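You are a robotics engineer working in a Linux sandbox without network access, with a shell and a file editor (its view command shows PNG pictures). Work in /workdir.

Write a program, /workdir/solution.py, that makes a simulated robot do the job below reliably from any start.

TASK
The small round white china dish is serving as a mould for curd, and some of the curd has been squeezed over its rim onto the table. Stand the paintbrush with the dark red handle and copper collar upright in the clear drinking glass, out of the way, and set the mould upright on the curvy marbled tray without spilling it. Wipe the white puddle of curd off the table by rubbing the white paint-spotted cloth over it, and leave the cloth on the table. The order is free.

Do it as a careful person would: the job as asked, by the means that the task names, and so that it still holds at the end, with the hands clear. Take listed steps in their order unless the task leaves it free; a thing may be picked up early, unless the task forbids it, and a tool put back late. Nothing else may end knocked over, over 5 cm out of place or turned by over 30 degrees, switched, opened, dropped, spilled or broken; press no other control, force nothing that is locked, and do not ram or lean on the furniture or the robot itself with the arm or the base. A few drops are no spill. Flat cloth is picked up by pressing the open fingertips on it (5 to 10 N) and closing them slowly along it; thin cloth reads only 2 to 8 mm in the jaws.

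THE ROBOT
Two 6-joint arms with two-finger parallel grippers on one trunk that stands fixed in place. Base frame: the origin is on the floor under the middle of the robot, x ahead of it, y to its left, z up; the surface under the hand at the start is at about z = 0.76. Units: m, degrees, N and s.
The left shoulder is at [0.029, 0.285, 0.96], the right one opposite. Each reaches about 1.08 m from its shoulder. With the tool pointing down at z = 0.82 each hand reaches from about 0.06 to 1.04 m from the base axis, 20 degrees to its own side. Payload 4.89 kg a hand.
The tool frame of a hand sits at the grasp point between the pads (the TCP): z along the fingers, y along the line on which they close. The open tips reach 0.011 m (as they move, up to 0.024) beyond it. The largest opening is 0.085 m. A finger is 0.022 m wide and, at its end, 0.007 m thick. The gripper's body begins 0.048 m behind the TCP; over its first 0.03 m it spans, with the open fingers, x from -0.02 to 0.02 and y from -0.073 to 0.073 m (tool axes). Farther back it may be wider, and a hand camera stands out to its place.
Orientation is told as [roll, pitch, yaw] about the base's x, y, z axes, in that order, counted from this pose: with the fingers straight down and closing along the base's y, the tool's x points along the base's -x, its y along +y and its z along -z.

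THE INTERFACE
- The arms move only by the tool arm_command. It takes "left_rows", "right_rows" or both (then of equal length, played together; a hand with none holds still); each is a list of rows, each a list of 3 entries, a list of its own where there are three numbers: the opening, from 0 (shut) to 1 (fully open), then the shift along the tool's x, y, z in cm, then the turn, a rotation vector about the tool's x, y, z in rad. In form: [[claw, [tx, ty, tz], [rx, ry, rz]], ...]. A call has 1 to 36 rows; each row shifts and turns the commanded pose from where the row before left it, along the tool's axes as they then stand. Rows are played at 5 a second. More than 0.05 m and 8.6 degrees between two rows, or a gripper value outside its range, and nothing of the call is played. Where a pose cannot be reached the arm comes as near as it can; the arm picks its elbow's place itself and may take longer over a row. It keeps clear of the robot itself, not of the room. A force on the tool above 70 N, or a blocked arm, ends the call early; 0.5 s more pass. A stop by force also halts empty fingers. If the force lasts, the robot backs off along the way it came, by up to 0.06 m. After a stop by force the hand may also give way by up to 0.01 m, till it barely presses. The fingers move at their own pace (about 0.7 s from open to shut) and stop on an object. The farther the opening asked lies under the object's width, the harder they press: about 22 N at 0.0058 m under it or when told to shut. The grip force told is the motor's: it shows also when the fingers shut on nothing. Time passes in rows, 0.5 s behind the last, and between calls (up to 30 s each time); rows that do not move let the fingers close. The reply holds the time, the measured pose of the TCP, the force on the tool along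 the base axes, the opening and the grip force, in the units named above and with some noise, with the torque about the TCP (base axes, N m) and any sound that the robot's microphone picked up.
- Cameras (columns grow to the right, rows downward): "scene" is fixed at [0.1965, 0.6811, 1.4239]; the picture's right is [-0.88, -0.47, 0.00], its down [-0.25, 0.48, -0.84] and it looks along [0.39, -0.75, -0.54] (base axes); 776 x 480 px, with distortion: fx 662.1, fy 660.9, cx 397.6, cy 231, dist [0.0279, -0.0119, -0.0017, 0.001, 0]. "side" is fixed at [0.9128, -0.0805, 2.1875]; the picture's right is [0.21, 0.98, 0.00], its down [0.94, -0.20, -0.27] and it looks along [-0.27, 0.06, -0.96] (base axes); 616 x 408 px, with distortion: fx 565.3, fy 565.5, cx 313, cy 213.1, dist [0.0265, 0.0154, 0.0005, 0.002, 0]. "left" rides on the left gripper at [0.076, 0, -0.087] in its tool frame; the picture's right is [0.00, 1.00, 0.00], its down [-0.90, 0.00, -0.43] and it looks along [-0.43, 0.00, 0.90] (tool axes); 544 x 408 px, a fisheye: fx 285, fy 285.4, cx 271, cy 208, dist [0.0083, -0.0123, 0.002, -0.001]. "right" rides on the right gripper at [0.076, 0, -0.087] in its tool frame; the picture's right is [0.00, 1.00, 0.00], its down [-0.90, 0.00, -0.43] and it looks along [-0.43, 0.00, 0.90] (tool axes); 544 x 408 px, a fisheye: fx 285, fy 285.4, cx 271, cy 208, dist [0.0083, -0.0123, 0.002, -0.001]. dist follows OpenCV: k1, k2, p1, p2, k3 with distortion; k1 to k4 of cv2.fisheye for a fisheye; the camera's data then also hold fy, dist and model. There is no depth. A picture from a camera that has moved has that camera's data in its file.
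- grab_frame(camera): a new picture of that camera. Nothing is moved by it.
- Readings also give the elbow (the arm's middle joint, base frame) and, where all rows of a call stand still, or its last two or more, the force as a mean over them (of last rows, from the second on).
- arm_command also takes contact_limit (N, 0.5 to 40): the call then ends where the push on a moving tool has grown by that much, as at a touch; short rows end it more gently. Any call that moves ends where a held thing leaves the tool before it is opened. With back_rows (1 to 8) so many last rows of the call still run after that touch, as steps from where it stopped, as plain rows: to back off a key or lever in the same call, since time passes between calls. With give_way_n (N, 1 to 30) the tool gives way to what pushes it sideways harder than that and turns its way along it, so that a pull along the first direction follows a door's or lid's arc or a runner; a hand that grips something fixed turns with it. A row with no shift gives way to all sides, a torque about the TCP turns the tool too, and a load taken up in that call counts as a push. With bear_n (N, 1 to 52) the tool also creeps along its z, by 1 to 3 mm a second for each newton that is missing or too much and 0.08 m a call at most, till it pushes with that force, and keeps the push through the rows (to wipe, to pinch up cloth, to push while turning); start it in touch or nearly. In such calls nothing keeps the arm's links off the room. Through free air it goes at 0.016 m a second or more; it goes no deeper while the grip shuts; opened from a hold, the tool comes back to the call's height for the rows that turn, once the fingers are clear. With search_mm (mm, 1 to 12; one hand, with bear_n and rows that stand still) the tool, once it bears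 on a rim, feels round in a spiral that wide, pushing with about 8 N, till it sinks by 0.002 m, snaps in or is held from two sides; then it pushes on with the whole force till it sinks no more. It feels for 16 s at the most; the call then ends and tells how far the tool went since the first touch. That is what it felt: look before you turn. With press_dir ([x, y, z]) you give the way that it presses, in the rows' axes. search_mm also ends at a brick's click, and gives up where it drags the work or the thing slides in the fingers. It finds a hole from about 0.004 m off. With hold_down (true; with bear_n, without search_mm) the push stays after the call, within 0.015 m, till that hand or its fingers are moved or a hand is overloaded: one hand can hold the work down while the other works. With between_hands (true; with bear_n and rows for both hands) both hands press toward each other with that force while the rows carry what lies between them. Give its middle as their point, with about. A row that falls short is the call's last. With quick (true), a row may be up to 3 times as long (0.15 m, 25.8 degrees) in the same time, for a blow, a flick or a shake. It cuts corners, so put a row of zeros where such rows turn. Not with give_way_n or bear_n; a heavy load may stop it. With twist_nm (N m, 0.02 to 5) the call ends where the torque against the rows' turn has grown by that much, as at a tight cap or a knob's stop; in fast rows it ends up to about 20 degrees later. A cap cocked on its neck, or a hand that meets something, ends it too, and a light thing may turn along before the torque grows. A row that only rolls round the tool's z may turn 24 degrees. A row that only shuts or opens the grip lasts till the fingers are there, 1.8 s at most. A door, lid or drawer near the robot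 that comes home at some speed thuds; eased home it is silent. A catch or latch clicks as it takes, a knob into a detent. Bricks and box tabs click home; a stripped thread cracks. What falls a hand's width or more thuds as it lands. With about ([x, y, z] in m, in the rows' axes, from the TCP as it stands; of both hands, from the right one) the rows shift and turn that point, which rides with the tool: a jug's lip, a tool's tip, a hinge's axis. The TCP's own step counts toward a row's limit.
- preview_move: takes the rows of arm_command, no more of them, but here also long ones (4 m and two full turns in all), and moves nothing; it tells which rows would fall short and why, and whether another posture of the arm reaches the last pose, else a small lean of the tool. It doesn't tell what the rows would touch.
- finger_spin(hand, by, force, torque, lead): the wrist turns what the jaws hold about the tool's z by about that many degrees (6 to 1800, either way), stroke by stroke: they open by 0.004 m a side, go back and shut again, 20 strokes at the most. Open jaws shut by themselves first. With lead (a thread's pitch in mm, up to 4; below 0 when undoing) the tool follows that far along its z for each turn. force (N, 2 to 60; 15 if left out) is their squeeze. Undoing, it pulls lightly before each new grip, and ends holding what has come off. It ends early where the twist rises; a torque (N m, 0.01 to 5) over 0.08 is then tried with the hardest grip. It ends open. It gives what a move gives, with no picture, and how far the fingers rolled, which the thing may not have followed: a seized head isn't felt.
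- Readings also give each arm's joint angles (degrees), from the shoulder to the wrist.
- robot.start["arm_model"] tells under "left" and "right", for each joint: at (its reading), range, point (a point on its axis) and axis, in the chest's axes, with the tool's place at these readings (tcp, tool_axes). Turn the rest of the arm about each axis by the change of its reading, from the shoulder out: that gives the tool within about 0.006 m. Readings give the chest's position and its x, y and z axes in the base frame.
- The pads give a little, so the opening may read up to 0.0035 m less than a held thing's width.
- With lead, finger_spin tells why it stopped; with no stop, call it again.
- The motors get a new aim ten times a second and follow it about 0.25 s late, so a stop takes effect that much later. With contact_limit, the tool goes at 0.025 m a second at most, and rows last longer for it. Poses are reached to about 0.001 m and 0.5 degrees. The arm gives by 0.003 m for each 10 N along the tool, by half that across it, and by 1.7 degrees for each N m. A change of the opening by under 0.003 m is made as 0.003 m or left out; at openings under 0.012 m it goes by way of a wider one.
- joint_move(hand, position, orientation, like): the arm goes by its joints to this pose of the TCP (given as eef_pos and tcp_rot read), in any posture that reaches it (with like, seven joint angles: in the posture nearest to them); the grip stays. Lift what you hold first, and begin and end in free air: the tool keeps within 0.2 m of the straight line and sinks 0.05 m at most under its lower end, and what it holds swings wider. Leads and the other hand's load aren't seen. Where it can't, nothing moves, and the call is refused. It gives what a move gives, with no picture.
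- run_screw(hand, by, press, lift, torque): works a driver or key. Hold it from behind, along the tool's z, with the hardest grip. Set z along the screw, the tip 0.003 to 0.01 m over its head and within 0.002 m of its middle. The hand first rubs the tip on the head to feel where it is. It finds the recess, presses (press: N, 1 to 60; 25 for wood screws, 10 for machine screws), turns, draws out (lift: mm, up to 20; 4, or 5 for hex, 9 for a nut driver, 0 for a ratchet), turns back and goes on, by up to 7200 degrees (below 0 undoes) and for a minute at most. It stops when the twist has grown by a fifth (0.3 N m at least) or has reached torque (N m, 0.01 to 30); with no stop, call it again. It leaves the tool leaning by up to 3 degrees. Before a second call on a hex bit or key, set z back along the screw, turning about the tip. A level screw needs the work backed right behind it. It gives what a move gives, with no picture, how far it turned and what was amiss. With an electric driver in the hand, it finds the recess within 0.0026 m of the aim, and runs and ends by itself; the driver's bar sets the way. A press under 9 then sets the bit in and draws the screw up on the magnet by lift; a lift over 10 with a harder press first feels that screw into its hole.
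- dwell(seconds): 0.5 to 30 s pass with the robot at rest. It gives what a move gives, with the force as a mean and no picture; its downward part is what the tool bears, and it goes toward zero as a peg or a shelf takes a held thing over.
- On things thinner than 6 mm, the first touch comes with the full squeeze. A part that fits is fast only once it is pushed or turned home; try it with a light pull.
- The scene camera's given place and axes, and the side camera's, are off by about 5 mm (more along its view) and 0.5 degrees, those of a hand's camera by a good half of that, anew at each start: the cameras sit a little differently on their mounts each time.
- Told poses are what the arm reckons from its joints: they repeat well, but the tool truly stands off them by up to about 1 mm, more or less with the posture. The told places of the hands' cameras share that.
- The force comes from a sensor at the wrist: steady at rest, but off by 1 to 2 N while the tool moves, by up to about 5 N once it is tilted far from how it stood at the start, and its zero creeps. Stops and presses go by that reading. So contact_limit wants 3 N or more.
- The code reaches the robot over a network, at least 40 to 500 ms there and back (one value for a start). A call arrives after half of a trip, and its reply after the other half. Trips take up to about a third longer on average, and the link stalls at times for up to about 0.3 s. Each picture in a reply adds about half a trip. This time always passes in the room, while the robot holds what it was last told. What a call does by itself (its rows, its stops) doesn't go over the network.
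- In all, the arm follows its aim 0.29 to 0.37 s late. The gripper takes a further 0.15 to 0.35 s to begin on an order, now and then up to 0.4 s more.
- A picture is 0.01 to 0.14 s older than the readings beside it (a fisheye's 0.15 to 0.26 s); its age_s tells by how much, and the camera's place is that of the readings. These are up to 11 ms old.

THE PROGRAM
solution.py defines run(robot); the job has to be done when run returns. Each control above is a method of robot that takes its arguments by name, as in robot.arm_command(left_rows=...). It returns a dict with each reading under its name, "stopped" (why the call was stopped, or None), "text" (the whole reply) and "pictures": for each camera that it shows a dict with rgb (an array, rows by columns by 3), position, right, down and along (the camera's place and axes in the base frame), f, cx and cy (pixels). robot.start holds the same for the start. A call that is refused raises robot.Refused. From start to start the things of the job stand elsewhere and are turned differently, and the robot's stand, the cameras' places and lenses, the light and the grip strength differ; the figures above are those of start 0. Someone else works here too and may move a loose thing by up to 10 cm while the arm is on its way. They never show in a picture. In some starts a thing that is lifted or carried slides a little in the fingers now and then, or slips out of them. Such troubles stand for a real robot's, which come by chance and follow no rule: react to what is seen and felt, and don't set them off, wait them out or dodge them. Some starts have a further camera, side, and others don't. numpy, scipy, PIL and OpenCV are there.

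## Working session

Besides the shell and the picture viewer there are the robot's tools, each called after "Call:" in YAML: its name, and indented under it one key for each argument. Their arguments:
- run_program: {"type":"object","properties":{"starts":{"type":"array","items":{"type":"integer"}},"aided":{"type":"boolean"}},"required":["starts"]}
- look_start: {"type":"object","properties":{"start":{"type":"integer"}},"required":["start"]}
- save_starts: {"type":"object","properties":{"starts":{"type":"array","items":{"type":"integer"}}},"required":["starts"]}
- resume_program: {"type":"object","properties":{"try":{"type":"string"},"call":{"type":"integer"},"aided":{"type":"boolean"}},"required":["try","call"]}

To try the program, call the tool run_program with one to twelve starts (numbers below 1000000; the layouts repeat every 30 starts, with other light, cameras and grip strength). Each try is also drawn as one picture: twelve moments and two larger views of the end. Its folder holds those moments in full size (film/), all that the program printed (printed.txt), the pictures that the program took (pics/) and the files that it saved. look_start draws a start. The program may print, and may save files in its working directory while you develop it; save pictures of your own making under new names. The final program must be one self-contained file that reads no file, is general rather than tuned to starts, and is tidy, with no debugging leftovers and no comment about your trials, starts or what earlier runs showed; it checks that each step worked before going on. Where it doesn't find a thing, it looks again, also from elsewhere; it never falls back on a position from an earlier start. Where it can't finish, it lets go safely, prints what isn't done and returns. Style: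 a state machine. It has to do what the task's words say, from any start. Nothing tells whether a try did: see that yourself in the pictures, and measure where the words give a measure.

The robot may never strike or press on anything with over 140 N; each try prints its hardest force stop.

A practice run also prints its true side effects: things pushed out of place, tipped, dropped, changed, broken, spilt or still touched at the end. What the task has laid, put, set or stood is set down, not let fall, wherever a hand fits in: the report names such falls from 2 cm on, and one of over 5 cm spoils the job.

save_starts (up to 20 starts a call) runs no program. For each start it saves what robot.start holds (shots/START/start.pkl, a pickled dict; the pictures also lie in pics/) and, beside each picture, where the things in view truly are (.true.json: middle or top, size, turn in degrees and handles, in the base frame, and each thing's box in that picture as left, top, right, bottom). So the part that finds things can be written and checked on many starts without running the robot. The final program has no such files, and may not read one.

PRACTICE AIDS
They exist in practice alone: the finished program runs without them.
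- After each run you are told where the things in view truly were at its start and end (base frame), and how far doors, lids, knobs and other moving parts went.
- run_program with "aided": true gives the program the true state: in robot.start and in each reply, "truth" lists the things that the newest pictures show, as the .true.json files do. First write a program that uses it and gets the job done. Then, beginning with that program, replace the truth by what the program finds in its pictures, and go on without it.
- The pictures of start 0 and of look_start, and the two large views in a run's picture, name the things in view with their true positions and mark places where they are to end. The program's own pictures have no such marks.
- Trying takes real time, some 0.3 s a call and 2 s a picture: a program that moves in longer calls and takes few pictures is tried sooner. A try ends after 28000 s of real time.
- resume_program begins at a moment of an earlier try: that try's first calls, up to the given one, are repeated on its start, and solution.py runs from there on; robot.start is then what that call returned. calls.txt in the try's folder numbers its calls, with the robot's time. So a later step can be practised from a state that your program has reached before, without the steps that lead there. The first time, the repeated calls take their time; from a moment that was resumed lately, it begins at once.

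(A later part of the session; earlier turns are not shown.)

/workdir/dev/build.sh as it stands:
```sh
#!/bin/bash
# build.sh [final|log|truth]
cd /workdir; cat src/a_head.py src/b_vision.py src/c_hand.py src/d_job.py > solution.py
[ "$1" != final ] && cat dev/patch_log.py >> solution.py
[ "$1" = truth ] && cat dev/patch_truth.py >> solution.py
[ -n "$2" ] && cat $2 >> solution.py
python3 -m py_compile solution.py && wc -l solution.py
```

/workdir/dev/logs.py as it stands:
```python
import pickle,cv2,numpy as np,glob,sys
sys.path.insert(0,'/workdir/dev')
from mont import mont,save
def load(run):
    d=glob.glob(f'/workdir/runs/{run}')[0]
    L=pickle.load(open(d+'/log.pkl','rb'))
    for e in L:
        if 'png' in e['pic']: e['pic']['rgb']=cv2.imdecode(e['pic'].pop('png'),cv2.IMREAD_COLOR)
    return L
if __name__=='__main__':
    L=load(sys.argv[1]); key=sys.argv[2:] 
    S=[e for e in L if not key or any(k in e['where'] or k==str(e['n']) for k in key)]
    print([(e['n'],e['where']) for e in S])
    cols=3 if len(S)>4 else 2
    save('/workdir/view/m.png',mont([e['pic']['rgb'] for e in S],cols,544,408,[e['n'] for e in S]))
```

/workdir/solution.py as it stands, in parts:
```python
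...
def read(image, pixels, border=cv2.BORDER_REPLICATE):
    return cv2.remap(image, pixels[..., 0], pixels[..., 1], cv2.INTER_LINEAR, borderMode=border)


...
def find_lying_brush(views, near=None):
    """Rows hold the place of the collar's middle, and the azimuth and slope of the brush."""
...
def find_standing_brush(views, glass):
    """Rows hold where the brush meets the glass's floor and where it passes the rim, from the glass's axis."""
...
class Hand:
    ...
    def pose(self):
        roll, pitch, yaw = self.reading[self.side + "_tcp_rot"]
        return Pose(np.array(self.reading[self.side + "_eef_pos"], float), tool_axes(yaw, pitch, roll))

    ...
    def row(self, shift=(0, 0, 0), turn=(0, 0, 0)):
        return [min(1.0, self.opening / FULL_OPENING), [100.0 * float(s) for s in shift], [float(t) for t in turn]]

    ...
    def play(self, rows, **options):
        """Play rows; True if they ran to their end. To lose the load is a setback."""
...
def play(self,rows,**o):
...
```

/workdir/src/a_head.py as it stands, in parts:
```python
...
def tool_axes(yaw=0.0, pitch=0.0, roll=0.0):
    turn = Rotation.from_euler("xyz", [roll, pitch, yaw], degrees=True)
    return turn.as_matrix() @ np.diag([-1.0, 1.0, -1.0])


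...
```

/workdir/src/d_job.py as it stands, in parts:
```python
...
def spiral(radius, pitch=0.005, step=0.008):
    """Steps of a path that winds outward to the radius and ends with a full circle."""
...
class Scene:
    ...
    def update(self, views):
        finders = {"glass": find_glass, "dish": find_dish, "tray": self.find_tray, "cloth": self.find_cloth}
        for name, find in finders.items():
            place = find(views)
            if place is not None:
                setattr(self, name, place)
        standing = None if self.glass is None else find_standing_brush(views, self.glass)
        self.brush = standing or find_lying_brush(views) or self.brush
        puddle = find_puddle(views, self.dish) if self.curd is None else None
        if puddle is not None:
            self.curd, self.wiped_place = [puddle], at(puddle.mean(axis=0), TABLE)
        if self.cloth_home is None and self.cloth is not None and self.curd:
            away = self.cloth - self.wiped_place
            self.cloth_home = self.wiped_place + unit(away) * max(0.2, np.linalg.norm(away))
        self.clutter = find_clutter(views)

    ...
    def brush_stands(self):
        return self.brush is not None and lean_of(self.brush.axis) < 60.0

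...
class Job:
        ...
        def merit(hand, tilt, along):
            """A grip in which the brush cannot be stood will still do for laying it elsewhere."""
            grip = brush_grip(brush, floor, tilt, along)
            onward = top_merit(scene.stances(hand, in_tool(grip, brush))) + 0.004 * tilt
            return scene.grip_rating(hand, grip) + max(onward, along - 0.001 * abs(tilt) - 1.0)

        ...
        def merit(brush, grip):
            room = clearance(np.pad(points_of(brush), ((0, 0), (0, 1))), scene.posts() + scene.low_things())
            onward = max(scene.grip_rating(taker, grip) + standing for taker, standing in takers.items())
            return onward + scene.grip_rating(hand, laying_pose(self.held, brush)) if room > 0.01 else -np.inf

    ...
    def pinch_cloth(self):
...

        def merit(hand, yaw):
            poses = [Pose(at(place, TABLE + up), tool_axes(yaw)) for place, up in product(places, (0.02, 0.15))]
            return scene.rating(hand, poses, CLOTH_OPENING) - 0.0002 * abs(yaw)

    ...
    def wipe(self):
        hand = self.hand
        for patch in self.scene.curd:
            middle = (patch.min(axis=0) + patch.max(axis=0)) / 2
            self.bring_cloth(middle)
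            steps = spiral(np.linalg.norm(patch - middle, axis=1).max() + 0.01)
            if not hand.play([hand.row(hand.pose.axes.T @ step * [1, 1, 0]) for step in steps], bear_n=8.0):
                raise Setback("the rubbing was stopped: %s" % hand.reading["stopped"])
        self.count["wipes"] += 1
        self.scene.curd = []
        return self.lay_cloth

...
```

```bash
cd /workdir && grep -n -E "cloth|wipe|smears|check_table|recover" runs/021_start117/trace.txt | grep -v -E "LOOK|/look " | cut -d'|' -f1 | sed -E 's/ q\[[^]]*\]//; s/locate\/locate\/look_at/L/; s/the force on the tool changed.*/TOUCH/' | cut -c1-200 | head -90
```

```text
22:   SEE cloth err[17  9] s0.012
128:101 pinch_cloth/L/travel/move l n10  t177 [0.7175, 0.0161, 1.0293] [0.2, 0.0, -21.7] F[0.1, 0.0, -0.3] w0.0680 g0  
131:   SEE cloth err[14 10] s0.007
132:104 pinch_cloth/travel/move l n6  t180 [0.7519, -0.0571, 1.0293] [-0.2, 0.0, -0.4] F[-0.2, 0.1, -0.2] w0.0680 g0  
133:105 pinch_cloth/travel/move l n8  t183 [0.7523, -0.0565, 0.8303] [-0.2, 0.1, 0.1] F[-0.1, 0.0, 0.3] w0.0680 g0  
136:   SEE cloth err[10  7] s0.038
137:108 pinch_cloth/L/travel/rise/move l n8  t186 [0.7526, -0.0573, 1.0305] [-0.2, 0.0, 0.1] F[-0.2, 0.2, -0.1] w0.0680 g0  
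138:109 pinch_cloth/L/travel/move l n6  t188 [0.7097, 0.0155, 1.0305] [0.1, -0.1, -22.2] F[0.0, -0.2, -0.2] w0.0680 g0  
141:   SEE cloth err[14 10] s0.014
142:112 pinch_cloth/travel/move l n6  t192 [0.7021, 0.023, 1.03] [0.1, -0.1, -0.3] F[0.2, -0.3, -0.2] w0.0680 g0  
143:113 pinch_cloth/travel/move l n8  t194 [0.7011, 0.023, 0.8301] [0.2, 0.0, 0.2] F[0.0, 0.2, 0.3] w0.0680 g0  
146:   SEE cloth err[ 7 11] s0.038
147:116 pinch_cloth/move l n4  t197 [0.6961, 0.0243, 0.8101] [-0.1, 0.4, 0.2] F[0.1, 0.0, 0.0] w0.0680 g0  
148:117 pinch_cloth/feel l n12 {'contact_limit': 5.0} t200 [0.6963, 0.0244, 0.7808] [-0.1, 0.4, 0.2] F[-0.2, -0.1, 2.1] w0.0680 g0 stopped in row 11 (left hand): TOUCH
150:118 pinch_cloth/pinch_up l n24 {'bear_n': 7.0} t218 [0.6961, 0.0243, 0.7877] [-0.2, 0.1, 0.1] F[-0.2, -1.4, 7.0] w0.0088 g17  
151:119 pinch_cloth/take l n1  t219 [0.6961, 0.0243, 0.7877] [-0.2, 0.1, 0.1] F[-0.5, -1.2, 6.8] w0.0088 g18  
152:120 pinch_cloth/take l n2  t220 [0.6961, 0.0243, 0.7877] [-0.2, 0.1, 0.1] F[-0.1, -0.9, 6.7] w0.0088 g18  
153:121 wipe/bring_cloth/move l n9  t222 [0.6958, 0.0242, 0.9064] [-0.1, 0.2, 0.1] F[0.0, -0.1, -0.7] w0.0084 g16  
154:122 wipe/bring_cloth/move l n11  t226 [0.4794, 0.0173, 0.91] [-0.1, 0.2, 0.1] F[-0.2, 0.1, -0.4] w0.0084 g16  
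155:123 wipe/bring_cloth/move l n9  t228 [0.4786, 0.0163, 0.8198] [-0.1, 0.2, 0.1] F[0.2, 0.1, -0.1] w0.0084 g16  
156:124 wipe/bring_cloth/feel l n10 {'contact_limit': 4.0} t230 [0.4784, 0.0171, 0.7983] [-0.1, 0.2, 0.1] F[0.0, 0.1, 2.0] w0.0084 g16 stopped in row 8 (left hand): TOUCH
158:125 wipe l n36 {'bear_n': 8.0} t238 [0.4812, 0.0361, 0.7945] [-0.5, -0.3, 0.1] F[3.0, -1.0, 8.1] w0.0084 g16  
159:126 wipe l n36 {'bear_n': 8.0} t246 [0.5046, 0.0327, 0.7945] [-0.6, -0.1, 0.1] F[0.9, -3.3, 8.3] w0.0084 g16  
160:127 wipe l n36 {'bear_n': 8.0} t254 [0.4435, 0.0193, 0.7946] [-0.2, 0.0, 0.1] F[0.9, 2.9, 7.8] w0.0084 g16  
161:128 wipe l n36 {'bear_n': 8.0} t262 [0.4559, -0.0186, 0.7944] [-0.2, 0.2, 0.1] F[-2.4, 2.2, 8.6] w0.0084 g16  
162:129 wipe l n36 {'bear_n': 8.0} t270 [0.4593, -0.0262, 0.7946] [-0.2, 0.2, 0.1] F[-2.6, 1.1, 8.2] w0.0084 g16  
163:130 wipe l n36 {'bear_n': 8.0} t278 [0.438, -0.0151, 0.7947] [-0.2, 0.1, 0.1] F[-1.5, 2.2, 7.1] w0.0084 g16  
164:131 wipe l n36 {'bear_n': 8.0} t286 [0.4272, 0.0293, 0.7947] [-0.2, 0.0, 0.1] F[0.6, 2.7, 7.2] w0.0084 g16  
165:132 wipe l n36 {'bear_n': 8.0} t294 [0.4599, 0.0668, 0.7944] [-0.3, -0.2, 0.1] F[2.2, 0.9, 7.8] w0.0084 g16  
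166:133 wipe l n20 {'bear_n': 8.0} t298 [0.4895, -0.0366, 0.7944] [-0.4, 0.2, 0.0] F[-2.9, -0.7, 8.5] w0.0084 g16  
167:134 lay_cloth/bring_cloth/move l n8  t301 [0.4896, -0.0353, 0.9066] [-0.3, 0.2, 0.1] F[0.1, -0.1, -0.3] w0.0084 g16  
168:135 lay_cloth/bring_cloth/move l n11  t304 [0.7048, 0.0211, 0.9102] [-0.3, 0.2, 0.1] F[0.1, -0.2, -0.7] w0.0084 g16  
169:136 lay_cloth/bring_cloth/move l n9  t306 [0.705, 0.0215, 0.8208] [-0.7, 0.0, -0.4] F[-0.1, 0.1, 0.3] w0.0084 g16  
170:137 lay_cloth/bring_cloth/feel l n11 {'contact_limit': 4.0} t309 [0.7051, 0.0213, 0.8017] [-0.3, 0.2, 0.1] F[-0.5, -0.3, 2.8] w0.0084 g16 stopped in row 8 (left hand): TOUCH
172:138 lay_cloth/release l n4  t311 [0.7048, 0.0223, 0.8005] [-0.3, 0.2, 0.1] F[0.0, 0.3, -0.1] w0.0680 g0  
173:139 lay_cloth/withdraw/move l n9  t313 [0.7046, 0.0223, 0.9009] [-0.3, 0.2, 0.1] F[-0.1, 0.1, -0.2] w0.0680 g0  
174:140 check_table/L/travel/rise/move l n6  t315 [0.7053, 0.0226, 1.0294] [-0.3, 0.2, 0.1] F[-0.1, 0.1, -0.4] w0.0848 g0  
175:141 check_table/L/travel/move l n6  t317 [0.7164, 0.0162, 1.0309] [0.0, -0.1, -22.2] F[-0.5, 0.3, -0.4] w0.0848 g0  
178:   SEE cloth err[ 8 13] s0.026
179:144 check_table/look_at/travel/move l n9  t321 [0.4981, 0.008, 1.03] [0.0, -0.2, -30.9] F[0.0, 0.3, 0.0] w0.0848 g0  
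180:145 check_table/look_at/travel/move l n4  t323 [0.4976, 0.0075, 0.9903] [0.2, 0.3, -31.4] F[0.1, 0.2, -0.1] w0.0848 g0  
183:   SEE smears [(338, -53, 100)] s0.000
184:148 pinch_cloth/L/travel/rise/move l n4  t326 [0.4975, 0.0077, 1.0296] [0.2, 0.3, -31.4] F[-0.3, 0.3, -0.5] w0.0680 g0  
185:149 pinch_cloth/L/travel/move l n9  t328 [0.7254, 0.022, 1.0291] [0.0, 0.0, -21.3] F[-0.2, 0.2, 0.0] w0.0680 g0  
188:   SEE cloth err[ 3 11] s0.032
189:152 pinch_cloth/travel/move l n6  t331 [0.7076, 0.0236, 1.0304] [0.0, -0.1, 0.0] F[0.0, 0.3, -0.1] w0.0680 g0  
190:153 pinch_cloth/travel/move l n8  t334 [0.707, 0.0238, 0.8301] [-0.2, 0.2, -0.1] F[0.1, 0.0, 0.1] w0.0680 g0  
193:   SEE cloth err[19 10] s0.038
194:156 pinch_cloth/move l n5  t337 [0.7244, 0.0228, 0.8095] [0.0, 0.0, -0.1] F[-0.3, 0.4, 0.3] w0.0680 g0  
195:157 pinch_cloth/feel l n12 {'contact_limit': 5.0} t340 [0.7244, 0.0232, 0.7772] [0.0, 0.0, -0.1] F[0.3, 0.5, 0.6] w0.0680 g1 stopped in row 11 (left hand): TOUCH
197:158 pinch_cloth/pinch_up l n24 {'bear_n': 7.0} t346 [0.7246, 0.0236, 0.7847] [-0.2, -0.3, -0.1] F[-1.4, 1.6, 6.9] w0.0092 g41  
198:159 pinch_cloth/take l n1  t347 [0.7246, 0.0236, 0.7847] [-0.2, -0.3, -0.1] F[-1.3, 1.4, 6.5] w0.0092 g40  
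199:160 pinch_cloth/take l n2  t348 [0.7246, 0.0236, 0.7847] [-0.2, -0.3, -0.1] F[-1.3, 1.2, 6.7] w0.0092 g41  
200:161 wipe/bring_cloth/move l n9  t351 [0.7249, 0.0225, 0.9061] [0.0, -0.1, 0.0] F[-0.1, 0.4, -0.7] w0.0088 g41  
201:162 wipe/bring_cloth/move l n15  t355 [0.4242, 0.1175, 0.9096] [-0.2, -0.3, 0.0] F[0.1, -0.2, -0.3] w0.0088 g41  
202:163 wipe/bring_cloth/move l n8  t357 [0.425, 0.1171, 0.82] [-0.3, -0.3, 0.0] F[0.1, 0.2, 0.0] w0.0088 g41  
203:164 wipe/bring_cloth/feel l n11 {'contact_limit': 4.0} t360 [0.4244, 0.1168, 0.7872] [-0.4, -0.2, 0.0] F[0.4, 0.0, 1.3] w0.0088 g41 stopped in row 11 (left hand): TOUCH
205:165 wipe l n36 {'bear_n': 8.0} t368 [0.4263, 0.1366, 0.7848] [-0.1, -0.7, -0.3] F[3.0, -0.6, 6.2] w0.0088 g41  
206:166 wipe l n36 {'bear_n': 8.0} t370 [0.4124, 0.0982, 0.7851] [-0.1, -0.4, -0.3] F[-0.1, 0.0, 1.6] w0.0088 g41 stopped in row 9 (left hand): the force on the tool passed its limit at 70 N (the read
208:167 recover/put_back l n5  t372 [0.4249, 0.1173, 0.8193] [0.1, -0.2, -0.3] F[-0.1, 0.3, -0.6] w0.0088 g41  
210:168 recover/put_back l n8  t374 [0.4239, 0.1176, 0.9097] [-0.2, -0.2, 0.2] F[-0.1, -0.2, -0.7] w0.0088 g41  
212:169 recover/put_back l n20  t379 [0.7253, 0.023, 0.9061] [-0.3, -0.3, 0.2] F[0.0, 0.3, -0.9] w0.0088 g41  
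214:170 recover/put_back l n9  t382 [0.7243, 0.0242, 0.797] [-0.4, -0.2, -0.2] F[-0.2, -0.1, 0.0] w0.0088 g41  
216:171 recover/put_back/feel l n13 {'contact_limit': 3.0} t383 [0.7248, 0.024, 0.7887] [-0.4, -0.2, -0.2] F[0.2, 0.2, 1.9] w0.0088 g41 stopped in row 5 (left hand): TOUCH
218:172 recover/put_back/release l n4  t385 [0.7242, 0.0236, 0.7883] [-0.4, -0.2, -0.2] F[0.2, 0.1, -0.5] w0.0288 g0  
220:173 recover/get_clear l n6  t387 [0.7238, 0.024, 0.8483] [-0.4, -0.2, -0.2] F[0.2, 0.2, -0.5] w0.0288 g0  
222:174 recover/get_clear l n12  t390 [0.7242, 0.0239, 1.0302] [-0.4, -0.2, -0.2] F[-0.1, 0.3, -0.4] w0.0288 g0  
224:175 recover/get_clear r n2  t391 [0.4204, -0.6401, 1.1312] [0.0, -0.1, -19.9] F[0.0, -0.2, -0.1] w0.0853 g0  
259:   SEE cloth err[ 6 12] s0.021
261:194 pinch_cloth/L/use/park/travel/move r n22  t426 [0.4197, -0.6403, 1.1288] [0.2, -0.3, -19.8] F[0.4, -0.2, -0.3] w0.0853 g0  
263:195 pinch_cloth/L/travel/move l n8  t428 [0.758, 0.0348, 1.03] [0.1, -0.1, -19.8] F[0.1, 0.0, -0.1] w0.0680 g0  
268:   SEE cloth err[ 5 10] s0.024
269:198 pinch_cloth/travel/move l n7  t432 [0.746, 0.037, 1.03] [-0.1, -0.1, -45.1] F[0.2, 0.1, -0.3] w0.0680 g0  
271:199 pinch_cloth/travel/move l n8  t434 [0.745, 0.0385, 0.8301] [0.3, 0.0, -45.0] F[0.0, 0.2, 0.2] w0.0680 g0  
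276:   SEE cloth err[15  4] s0.025
277:202 pinch_cloth/move l n5  t437 [0.7561, 0.0308, 0.8096] [-0.2, 0.2, -45.0] F[-0.1, 0.2, 0.0] w0.0680 g0  
279:203 pinch_cloth/feel l n12 {'contact_limit': 5.0} t440 [0.7563, 0.0304, 0.785] [0.0, 0.1, -45.0] F[-0.6, 0.1, 2.2] w0.0685 g0 stopped in row 10 (left hand): TOUCH
281:204 pinch_cloth/pinch_up l n24 {'bear_n': 7.0} t445 [0.7562, 0.0312, 0.7917] [0.0, -0.1, -44.9] F[0.8, 0.4, 6.8] w0.0120 g40  
283:205 pinch_cloth/take l n1  t446 [0.7562, 0.0312, 0.7917] [0.0, -0.1, -44.8] F[0.8, 0.1, 6.5] w0.0120 g40  
285:206 pinch_cloth/take l n2  t448 [0.7562, 0.0312, 0.7917] [0.0, -0.1, -44.8] F[0.8, 0.3, 6.5] w0.0120 g40  
287:207 wipe/bring_cloth/move l n8  t450 [0.7558, 0.0312, 0.9064] [-0.1, 0.4, -44.8] F[0.3, 0.5, -0.6] w0.0116 g38  
289:208 wipe/bring_cloth/move l n16  t454 [0.4243, 0.1183, 0.9083] [0.1, -0.5, -44.8] F[0.2, 0.0, -0.5] w0.0116 g39  
291:209 wipe/bring_cloth/move l n8  t457 [0.4247, 0.1174, 0.8203] [0.1, -0.4, -44.8] F[0.0, -0.1, -0.3] w0.0116 g39  
293:210 wipe/bring_cloth/feel l n11 {'contact_limit': 4.0} t459 [0.4239, 0.1177, 0.7976] [-0.2, 0.2, -44.8] F[-0.4, 0.2, 2.1] w0.0116 g39 stopped in row 9 (left hand): TOUCH
295:211 wipe l n36 {'bear_n': 8.0} t467 [0.4258, 0.1374, 0.7946] [0.0, -0.1, -44.7] F[2.7, -0.6, 8.6] w0.0116 g39  
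297:212 wipe l n36 {'bear_n': 8.0} t475 [0.4485, 0.1338, 0.795] [-0.1, -0.1, -44.7] F[1.5, -2.0, 7.0] w0.0116 g39  
299:213 wipe l n36 {'bear_n': 8.0} t483 [0.3897, 0.1172, 0.7949] [0.0, 0.2, -44.7] F[1.0, 2.7, 7.9] w0.0116 g39  
301:214 wipe l n36 {'bear_n': 8.0} t491 [0.4399, 0.0868, 0.7947] [-0.3, 0.2, -44.8] F[-2.4, -0.5, 7.7] w0.0116 g39  
303:215 wipe l n1 {'bear_n': 8.0} t492 [0.447, 0.092, 0.7946] [-0.3, 0.1, -44.8] F[-1.7, -1.7, 8.1] w0.0116 g38  
305:216 lay_cloth/bring_cloth/move l n8  t494 [0.4471, 0.0924, 0.9069] [-0.1, 0.2, -44.7] F[0.2, 0.2, -0.5] w0.0116 g38  
```

```bash
cd /workdir && grep -E "SEE .*(brush|glass)" runs/021_start111/trace.txt | tail -22; for s in 110 111 112 113 114 115 116 117 118 119; do echo $s $(grep -E "SEE (smears|puddle)" runs/021_start$s/trace.txt | sed 's/ s0.000//; s/SEE//'); done
```

```text
   SEE standing_brush None s0.110
   SEE lying_brush err[ 1 -2 -3] lean 90/90 s0.766
   SEE lying_brush err[-1 -1  1] lean 90/90 s0.828
   SEE lying_brush err[ 1 -2  1] lean 90/90 s0.827
   SEE lying_brush err[ 0 -2  2] lean 89/90 s0.803
   SEE held_brush err[-1 -1  0] lean 90/90 d[-0.  1.  0.] s0.866
   SEE held_brush err[ 0  0 -2] lean 9/8 d[-0. -1. -0.] s0.865
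   SEE glass err[-2  0] s0.672
   SEE held_brush err[ 0  0 -1] lean 7/7 d[-1.  0.  1.] s0.864
   SEE glass err[-1  0] s0.588
   SEE glass err[-1 -1] s0.692
   SEE standing_brush err[ 1 -2  1] lean 9/8 s0.705
   SEE glass err[-1 -2] s0.728
   SEE standing_brush None s0.357
   SEE lying_brush err[-447  256  -78] lean 90/8 s0.613
   SEE lying_brush None s0.346
   SEE lying_brush None s0.515
   SEE lying_brush None s0.459
   SEE glass None s0.353
   SEE standing_brush err[ 6 -3  0] lean 10/8 s0.657
   SEE glass err[-1 -2] s0.747
   SEE standing_brush err[2 0 1] lean 8/8 s0.699
110 puddle 42 [ 0.432 -0.033] smears []
111 puddle 42 [ 0.432 -0.033] smears []
112 puddle 42 [ 0.482 -0.031] smears []
113 puddle 41 [ 0.38 -0.083] smears []
114 puddle 42 [ 0.48 -0.033] smears [(440, -78, 73)] smears []
115 puddle 42 [ 0.482 -0.031] smears []
116 puddle 43 [ 0.381 -0.031] smears []
117 puddle 41 [0.481 0.018] smears [(338, -53, 100)] smears []
118 puddle 43 [ 0.381 -0.032] smears []
119 puddle 42 [ 0.482 -0.032] smears []
```

```bash
cd /workdir && cat dev/t_smear.py; python3 dev/t_smear.py '021_*'; ls view/
```

```text
import sys,time; sys.path.insert(0,'dev')
from data import *
ims=[];lab=[]
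for name,L in runs(sys.argv[1]):
    import re
    tr=open('/workdir/runs/'+name+'/trace.txt').read(); m=re.search(r'SEE puddle \d+ \[(.*?)\]',tr); v=re.search(r'variant (\d)',tr)
    if not m: continue
    p=at([float(x) for x in m.group(1).split()],TABLE)
    first=min([e['n'] for e in L if e['state']=='check_table'],default=None)
    if first is None: continue
    W=[e for e in L if e['state']=='check_table' and 'locate' not in e['where']]
    if not W or '-s' in sys.argv and any(e['state']=='survey' and first<e['n']<W[0]['n'] for e in L): W=[e for e in L if e['n']>first and e['state']=='survey' and e['cam']=='left'][:1]
    for e in W[-1:] if '-l' in sys.argv else W:
        im=ortho(e,p,0.17,TABLE+0.001,0.001); im=np.uint8(np.clip((im-np.median(im)*0.55)*2.0,0,255))
        ims.append(im); lab.append(name.split('start')[1]+(' v'+v.group(1) if v else '')+' %d'%e['n'])
save('view/m.png',mont(ims,4 if len(ims)<9 else 6,300,300,lab))
a.png
b.png
c.png
left.png
m.png
m2.png
right.png
scene0.png
scene12.png
scene18.png
scene24.png
scene6.png
```

View /workdir/view/m.png

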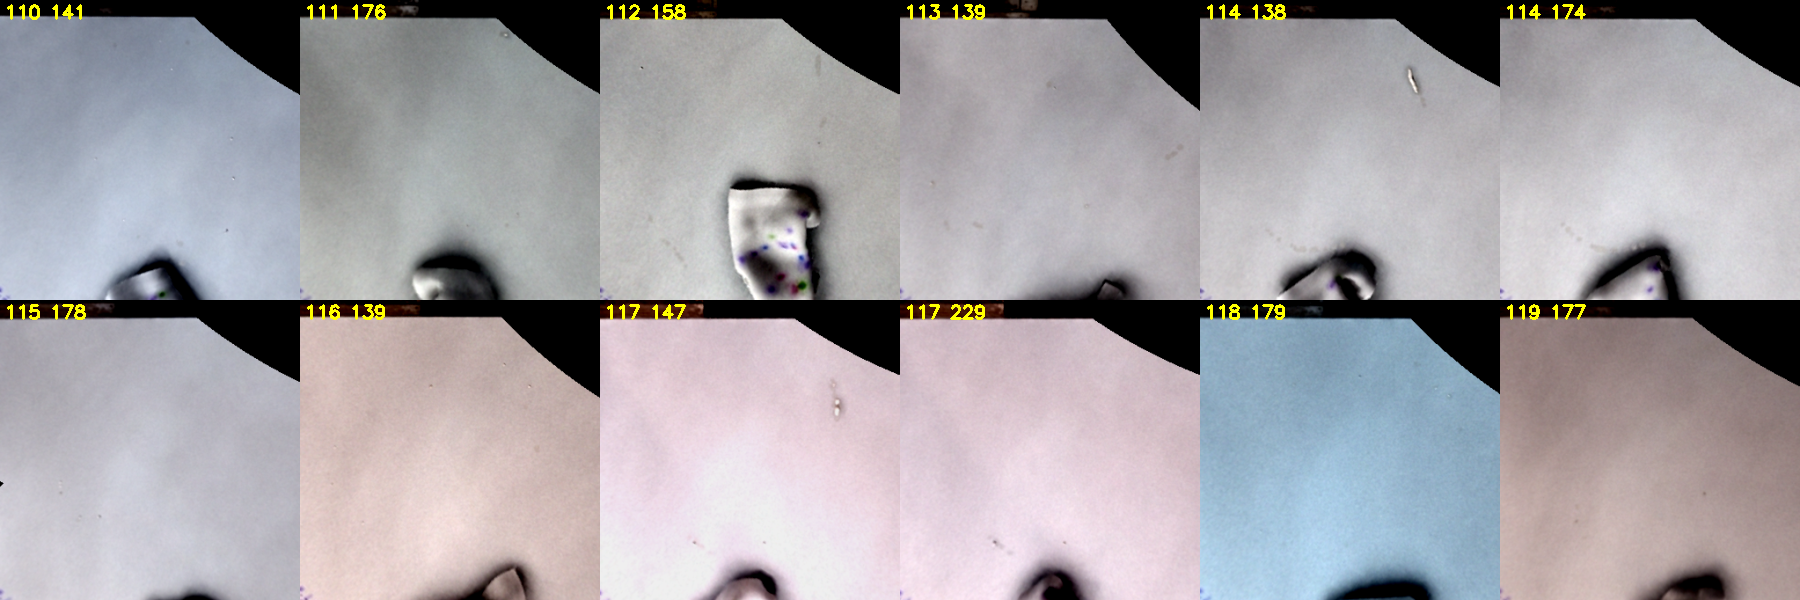

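```bash
cd /workdir && sed -n 160,172p runs/021_start117/calls.txt | cut -c1-260; cat src/a_head.py src/b_vision.py src/c_hand.py src/d_job.py > solution.py; cat >> solution.py <<'E'
def run(robot):
    r=robot.start; ax=tool_axes(0.0,-0.2,-0.4); steps=spiral(0.035)
    rows=[[0.0,[float(v) for v in 100*(ax.T@s*[1,1,0])],[0,0,0]] for s in steps]
    print(r['left_eef_pos'],r['left_force'])
    r=robot.arm_command(left_rows=rows[36:72],bear_n=8.0); print(r['text'])
    for c in ('left','scene'): robot.grab_frame(camera=c)
E
```

```text
160 348.3 s arm_command
161 350.9 s arm_command
162 354.6 s arm_command
163 357.0 s arm_command
164 359.9 s arm_command
165 367.8 s arm_command
166 370.2 s arm_command
167 371.9 s arm_command
168 374.3 s arm_command
169 379.0 s arm_command
170 381.6 s arm_command
171 383.2 s arm_command
172 385.2 s arm_command
```

Call:
resume_program:
  try: "021_start117"
  call: 165

```text
start 117: the program ran to its end; ended at 371 s after 3 calls; force stops 1, the hardest at 70 N; side effects: rag is still touched; picture: runs/022_start117/film.png
truly, at the start (base frame, m): dark red round brush middle [0.846, 0.212, 0.782], turned -2.0 degrees; water glass middle [0.798, -0.202, 0.806], turned -59.0 degrees; china mixing dish middle [0.39, -0.207, 0.773], turned -87.0 degrees; marbled tray middle [0.901, 0.216, 0.77], turned -90.0 degrees; blotting cloth middle [0.688, 0.013, 0.763], its own corners [[0.596, 0.092, 0.763], [0.608, -0.075, 0.763], [0.775, -0.064, 0.766], [0.763, 0.102, 0.763]], 100% lying open; white table top [0.825, 0.4, 0.76], turned -90.0 degrees; lamp black paint pan middle [0.637, 0.312, 0.766], turned -101.0 degrees; blue grey paint pan middle [0.644, 0.35, 0.766], turned -101.0 degrees; violet paint pan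 middle [0.675, 0.305, 0.766], turned -101.0 degrees; burnt sienna paint pan middle [0.651, 0.388, 0.766], turned -101.0 degrees; rose paint pan middle [0.682, 0.343, 0.766], turned -101.0 degrees; scarlet paint pan middle [0.69, 0.381, 0.766], turned -101.0 degrees; sap green paint pan middle [0.659, 0.426, 0.766], turned -101.0 degrees; folding palette middle [0.674, 0.403, 0.766], turned -101.0 degrees; orange paint pan middle [0.697, 0.418, 0.766], turned -101.0 degrees; turquoise paint pan middle [0.666, 0.464, 0.766], turned -101.0 degrees
truly, at the end (base frame, m): dark red round brush middle [0.817, -0.173, 0.86], turned -123.0 degrees; water glass middle [0.799, -0.201, 0.806], turned -60.0 degrees; china mixing dish middle [0.859, 0.216, 0.778], turned -10.0 degrees; marbled tray middle [0.901, 0.216, 0.77], turned -90.0 degrees; blotting cloth middle [0.394, 0.098, 0.778], its own corners [[0.323, 0.143, 0.759], [0.362, 0.093, 0.765], [0.445, 0.091, 0.767], [0.458, 0.109, 0.769]], 27% lying open; white table top [0.825, 0.4, 0.76], turned -90.0 degrees; lamp black paint pan middle [0.637, 0.312, 0.766], turned -101.0 degrees; violet paint pan middle [0.675, 0.305, 0.766], turned -101.0 degrees; blue grey paint pan middle [0.644, 0.35, 0.766], turned -101.0 degrees; rose paint pan middle [0.682, 0.343, 0.766], turned -101.0 degrees; burnt sienna paint pan middle [0.651, 0.388, 0.766], turned -101.0 degrees; scarlet paint pan middle [0.69, 0.381, 0.766], turned -101.0 degrees; folding palette middle [0.674, 0.403, 0.766], turned -101.0 degrees; sap green paint pan middle [0.659, 0.426, 0.766], turned -101.0 degrees; orange paint pan middle [0.697, 0.418, 0.766], turned -101.0 degrees; turquoise paint pan middle [0.666, 0.464, 0.766], turned -101.0 degrees
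truly, parts that move: brush tuft turns from 0 (shut) to 75 (open) degrees: 0 at the start, 0 to 0 on the way, 0 at the end; water mister trigger turns from 0 (shut) to 20 (open) degrees: -0 at the start, -0 to -0 on the way, -0 at the end; palette lid turns from 0 (shut) to 180 (open) degrees: 180 at the start, 180 to 180 on the way, 180 at the end; pad cover turns from 0 (shut) to 184 (open) degrees: -0 at the start, -0 to -0 on the way, -0 at the end
[0.4265, 0.1365, 0.7845] [3.0, -0.6, 6.2]
clock: 370.2
left_eef_pos: [0.4125, 0.0983, 0.7849]
left_tcp_rot: [-0.1, -0.4, -0.3]
left_force: [-0.1, 0.0, 1.6]
left_moment: [-0.07, 0.02, 0.03]
left_grip_width: 0.0088
left_finger_force: 41.0
left_joint angles: [26.1, 20.4, 0.0, 127.6, 148.4, 90.1, 25.8]
left_elbow: [0.19, 0.349, 1.358]
right_eef_pos: [0.42, -0.64, 1.1311]
right_tcp_rot: [0.0, -0.1, -19.9]
right_force: [0.4, -0.6, -0.1]
right_moment: [0.07, 0.06, 0.0]
right_grip_width: 0.0853
right_finger_force: 0.1
right_joint angles: [-49.9, -12.5, 0.0, 102.8, 90.4, 90.0, -30.0]
right_elbow: [0.006, -0.3451, 1.3751]
left joints allow a turn about the tool's z of: [200.0, -150.0]
chest position: [-0.0001, -0.0001, 0.9599]
chest axes: [[1.0, 0.0, 0.0001], [0.0, 1.0, 0.0], [-0.0001, 0.0, 1.0]]
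stops so far: 1, the hardest at 70 N
stopped in row 9 (left hand): the force on the tool passed its limit at 70 N (the readings are from after the stop); the commanded pose is now the measured one
```

```bash
cd /workdir && ls runs/022_start117/pics runs/022_start117/film | tail -24; python3 - <<'E'
import cv2,glob,numpy as np
fs=sorted(glob.glob('/workdir/runs/022_start117/pics/*.png'))[-2:]
ims=[cv2.imread(f) for f in fs]; print(fs)
cv2.imwrite('/workdir/view/m.png',np.hstack([cv2.resize(i,(int(i.shape[1]*480/i.shape[0]),480)) for i in ims]))
E
cat src/a_head.py src/b_vision.py src/c_hand.py src/d_job.py > solution.py; cat >> solution.py <<'E'
def run(robot):
    r=robot.start; ax=tool_axes(0.0,-0.2,-0.4); steps=spiral(0.035)
    rows=[[0.0,[float(v) for v in 100*(ax.T@s*[1,1,0])],[0,0,0]] for s in steps]
    for k in (36,72):
        r=robot.arm_command(left_rows=rows[k:k+36],bear_n=8.0,contact_limit=20.0); print(r['clock'],r['left_eef_pos'],r['left_force'],r['stopped'])
        if r['stopped']: break
E
```

```text
runs/022_start117/film:
00_0s.png
01_18s.png
02_56s.png
03_75s.png
04_99s.png
05_117s.png
06_148s.png
07_177s.png
08_230s.png
09_278s.png
10_346s.png
11_371s.png

runs/022_start117/pics:
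204_left.json
204_left.png
205_scene.json
205_scene.png
['/workdir/runs/022_start117/pics/204_left.png', '/workdir/runs/022_start117/pics/205_scene.png']
```

View /workdir/view/m.png

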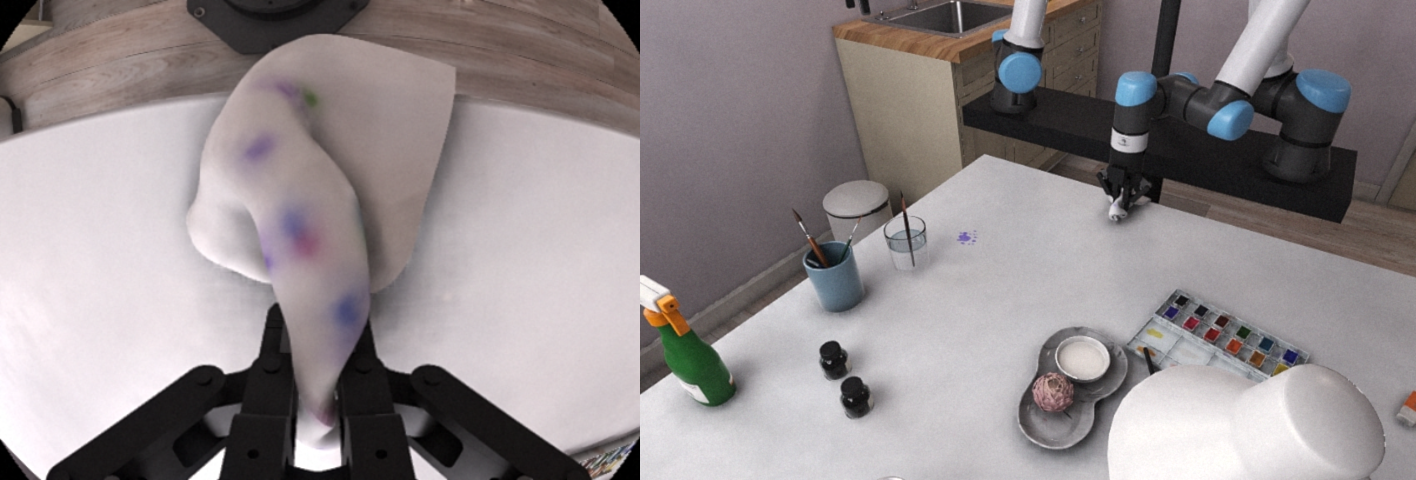

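Call:
resume_program:
  try: "021_start117"
  call: 165

```text
start 117: the program ran to its end; ended at 385 s after 2 calls; force stops 0; side effects: rag is still touched; picture: runs/023_start117/film.png
truly, at the start (base frame, m): dark red round brush middle [0.846, 0.212, 0.782], turned -2.0 degrees; water glass middle [0.798, -0.202, 0.806], turned -59.0 degrees; china mixing dish middle [0.39, -0.207, 0.773], turned -87.0 degrees; marbled tray middle [0.901, 0.216, 0.77], turned -90.0 degrees; blotting cloth middle [0.688, 0.013, 0.763], its own corners [[0.596, 0.092, 0.763], [0.608, -0.075, 0.763], [0.775, -0.064, 0.766], [0.763, 0.102, 0.763]], 100% lying open; white table top [0.825, 0.4, 0.76], turned -90.0 degrees; lamp black paint pan middle [0.637, 0.312, 0.766], turned -101.0 degrees; blue grey paint pan middle [0.644, 0.35, 0.766], turned -101.0 degrees; violet paint pan middle [0.675, 0.305, 0.766], turned -101.0 degrees; burnt sienna paint pan middle [0.651, 0.388, 0.766], turned -101.0 degrees; rose paint pan middle [0.682, 0.343, 0.766], turned -101.0 degrees; scarlet paint pan middle [0.69, 0.381, 0.766], turned -101.0 degrees; sap green paint pan middle [0.659, 0.426, 0.766], turned -101.0 degrees; folding palette middle [0.674, 0.403, 0.766], turned -101.0 degrees; orange paint pan middle [0.697, 0.418, 0.766], turned -101.0 degrees; turquoise paint pan middle [0.666, 0.464, 0.766], turned -101.0 degrees
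truly, at the end (base frame, m): dark red round brush middle [0.817, -0.173, 0.86], turned -123.0 degrees; water glass middle [0.799, -0.201, 0.806], turned -60.0 degrees; china mixing dish middle [0.859, 0.216, 0.778], turned -10.0 degrees; marbled tray middle [0.901, 0.216, 0.77], turned -90.0 degrees; blotting cloth middle [0.381, 0.096, 0.778], its own corners [[0.322, 0.138, 0.743], [0.349, 0.087, 0.764], [0.431, 0.089, 0.768], [0.445, 0.107, 0.769]], 25% lying open; white table top [0.825, 0.4, 0.76], turned -90.0 degrees; lamp black paint pan middle [0.637, 0.312, 0.766], turned -101.0 degrees; violet paint pan middle [0.675, 0.305, 0.766], turned -101.0 degrees; blue grey paint pan middle [0.644, 0.35, 0.766], turned -101.0 degrees; rose paint pan middle [0.682, 0.343, 0.766], turned -101.0 degrees; burnt sienna paint pan middle [0.651, 0.388, 0.766], turned -101.0 degrees; scarlet paint pan middle [0.69, 0.381, 0.766], turned -101.0 degrees; folding palette middle [0.674, 0.403, 0.766], turned -101.0 degrees; sap green paint pan middle [0.659, 0.426, 0.766], turned -101.0 degrees; orange paint pan middle [0.697, 0.418, 0.766], turned -101.0 degrees
380.1 [0.4494, 0.133, 0.7846] [1.0, -3.2, 6.5] None
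384.9 [0.3986, 0.0974, 0.7847] [0.1, 0.2, 1.7] stopped in row 14 (left hand): the force on the tool changed by as much as was asked; the commanded pose now lies on the row's line, as far along as the tool got
```

```bash
cd /workdir && python3 - <<'E'
p='src/d_job.py'; s=open(p).read()
def rep(a,b):
    global s
    assert s.count(a)==1,(s.count(a),a); s=s.replace(a,b)
rep('''        standing = None if self.glass is None else find_standing_brush(views, self.glass)
        self.brush = standing or find_lying_brush(views) or self.brush
''','''        if not self.brush_stands():
            standing = None if self.glass is None else find_standing_brush(views, self.glass)
            self.brush = standing or find_lying_brush(views) or self.brush
''')
rep('''        def merit(hand, yaw):
            poses =''','''        def merit(hand, yaw):
            """The fold is best made along the table's near edge, so that it does not hang over that."""
            poses =''')
rep('''CLOTH_OPENING) - 0.0002 * abs(yaw)''','''CLOTH_OPENING) + 0.0002 * abs(yaw)''')
rep('''            if not hand.play([hand.row(hand.pose.axes.T @ step * [1, 1, 0]) for step in steps], bear_n=8.0):
''','''            rows = [hand.row(hand.pose.axes.T @ step * [1, 1, 0]) for step in steps]
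            if not hand.play(rows, bear_n=8.0, contact_limit=20.0):
''')
open(p,'w').write(s)
E
dev/build.sh final; awk 'length>120{print FILENAME":"FNR": "length}' src/*.py; python3 -m pyflakes solution.py 2>&1 | head; python3 - <<'E'
import re,ast
s=open('/workdir/solution.py').read(); t=ast.parse(s)
names=set()
for n in ast.walk(t):
    if isinstance(n,(ast.FunctionDef,ast.ClassDef)): names.add(n.name)
    if isinstance(n,ast.Name) and isinstance(n.ctx,ast.Store): names.add(n.id)
    if isinstance(n,ast.Attribute) and isinstance(n.ctx,ast.Store): names.add(n.attr)
    if isinstance(n,ast.arg): names.add(n.arg)
print([n for n in names if len(re.findall(r'\b'+n+r'\b',s))<2])
# locals never read
for f in ast.walk(t):
    if isinstance(f,ast.FunctionDef):
        st={n.id for n in ast.walk(f) if isinstance(n,ast.Name) and isinstance(n.ctx,ast.Store)}|{a.arg for a in f.args.args}
        ld={n.id for n in ast.walk(f) if isinstance(n,ast.Name) and isinstance(n.ctx,ast.Load)}
        if st-ld-{'_'}: print(f.name,st-ld)
E
cat dev/data.py; ls runs/021_start110/pics | tail -8; cat runs/021_start110/pics/$(ls runs/021_start110/pics | grep json | tail -1) | head -c 900
```

```text
1353 solution.py
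src/b_vision.py:65: 122
src/d_job.py:181: 121
src/d_job.py:190: 126
src/d_job.py:375: 122
src/d_job.py:469: 122
src/d_job.py:500: 121
python3.13: No module named pyflakes
[]
import sys,glob,pickle,numpy as np,cv2,os
sys.path[:0]=['/workdir','/workdir/dev']
from logs import load
from mont import mont,save
from table import truth
src=open('/workdir/src/a_head.py').read()+open('/workdir/src/b_vision.py').read()
exec(compile(src,'vis','exec'),globals())
def runs(pat='01[124]_*',cal=True):
    for d in sorted(glob.glob('/workdir/runs/'+pat)):
        if not os.path.exists(d+'/log.pkl'): continue
        name=d.split('/')[-1]; L=[e for e in load(name) if e['cam'] in('left','right')]
        for e in L:
            r=e['read'][e['cam']+'_tcp_rot']; e['pose']=Pose(np.array(e['read'][e['cam']+'_eef_pos']),tool_axes(r[2],r[1],r[0]))
            e['view']=View(e['pic'],e['pose'],e['read'][e['cam']+'_grip_width'],np.zeros(3))
            e['c']=lambda n,e=e:np.array(e['T'][{'glass':'water glass','dish':'china mixing dish','tray':'marbled tray','cloth':'blotting cloth','brush':'dark red round brush'}[n]]['centre'],float)
            e['state']=e['where'].split('/')[0]
        if cal:
            f=d+'/cal.pkl'
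            if cal=='new' or not os.path.exists(f):
                C={}
                for e in [e for e in L[:6] if e['state']=='survey']:
                    if e['read'][e['cam']+'_grip_width']>0.08: C.setdefault(e['cam'],[]).append(e['view'])
                C={k:camera_offset(v) for k,v in C.items()}
                pickle.dump(C,open(f,'wb'))
            C=pickle.load(open(f,'rb'))
            for e in L:
                e['C']=C[e['cam']]; e['view']=View(e['pic'],e['pose'],e['read'][e['cam']+'_grip_width'],C[e['cam']])
        yield name,L
def ortho(e,c,half,z,res):
    a=np.arange(-half,half+1e-9,res); X,Y=np.meshgrid(c[0]+a,c[1]+a,indexing='ij')
    v=e['view']; px=v.project(np.stack([X,Y,np.full_like(X,z)],-1))
    im=read(e['pic']['rgb'],px); im[~v.sees(px)]//=3
    return im

LAST={}
_peak=Chart.peak
def peak(self,score,least):
    i=np.unravel_index(np.argmax(score),score.shape); LAST['s']=(score[i],score[~self.around(self.grid[i],0.07)].max()); return _peak(self,score,least)
Chart.peak=peak
_search=search
def search(*a,**k):
    r=_search(*a,**k); LAST.setdefault('f',[]).append(r[1]); return r
def fit(): return max(LAST.pop('f',[0]))
def err(r,c,k=1): return ('None' if r is None else '%+d%+d'%tuple(np.clip((r-c)[:2]*1000,-99,99)))+' %.2f/%.2f'%tuple(np.multiply(LAST['s'],k))
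def surveys(L):
    out=[];cur=[]
    for e in L:
        if e['state']=='survey':
            cur.append(e)
            if len(cur)==6: out.append(cur); cur=[]
        elif cur: out.append(cur); cur=[]
    return out
179_left.json
179_left.png
183_left.json
183_left.png
188_left.json
188_left.png
191_left.json
191_left.png
{"position": [0.7443, 0.1746, 1.1159], "right": [0.1624, 0.9867, 0.0065], "down": [0.8919, -0.1496, 0.4268], "along": [0.422, -0.0635, -0.9043], "f": 285.0, "cx": 271.0, "cy": 208.0, "fy": 285.4, "dist": [0.0083, -0.0123, 0.002, -0.001], "model": "fisheye", "age_s": 0.198}
```

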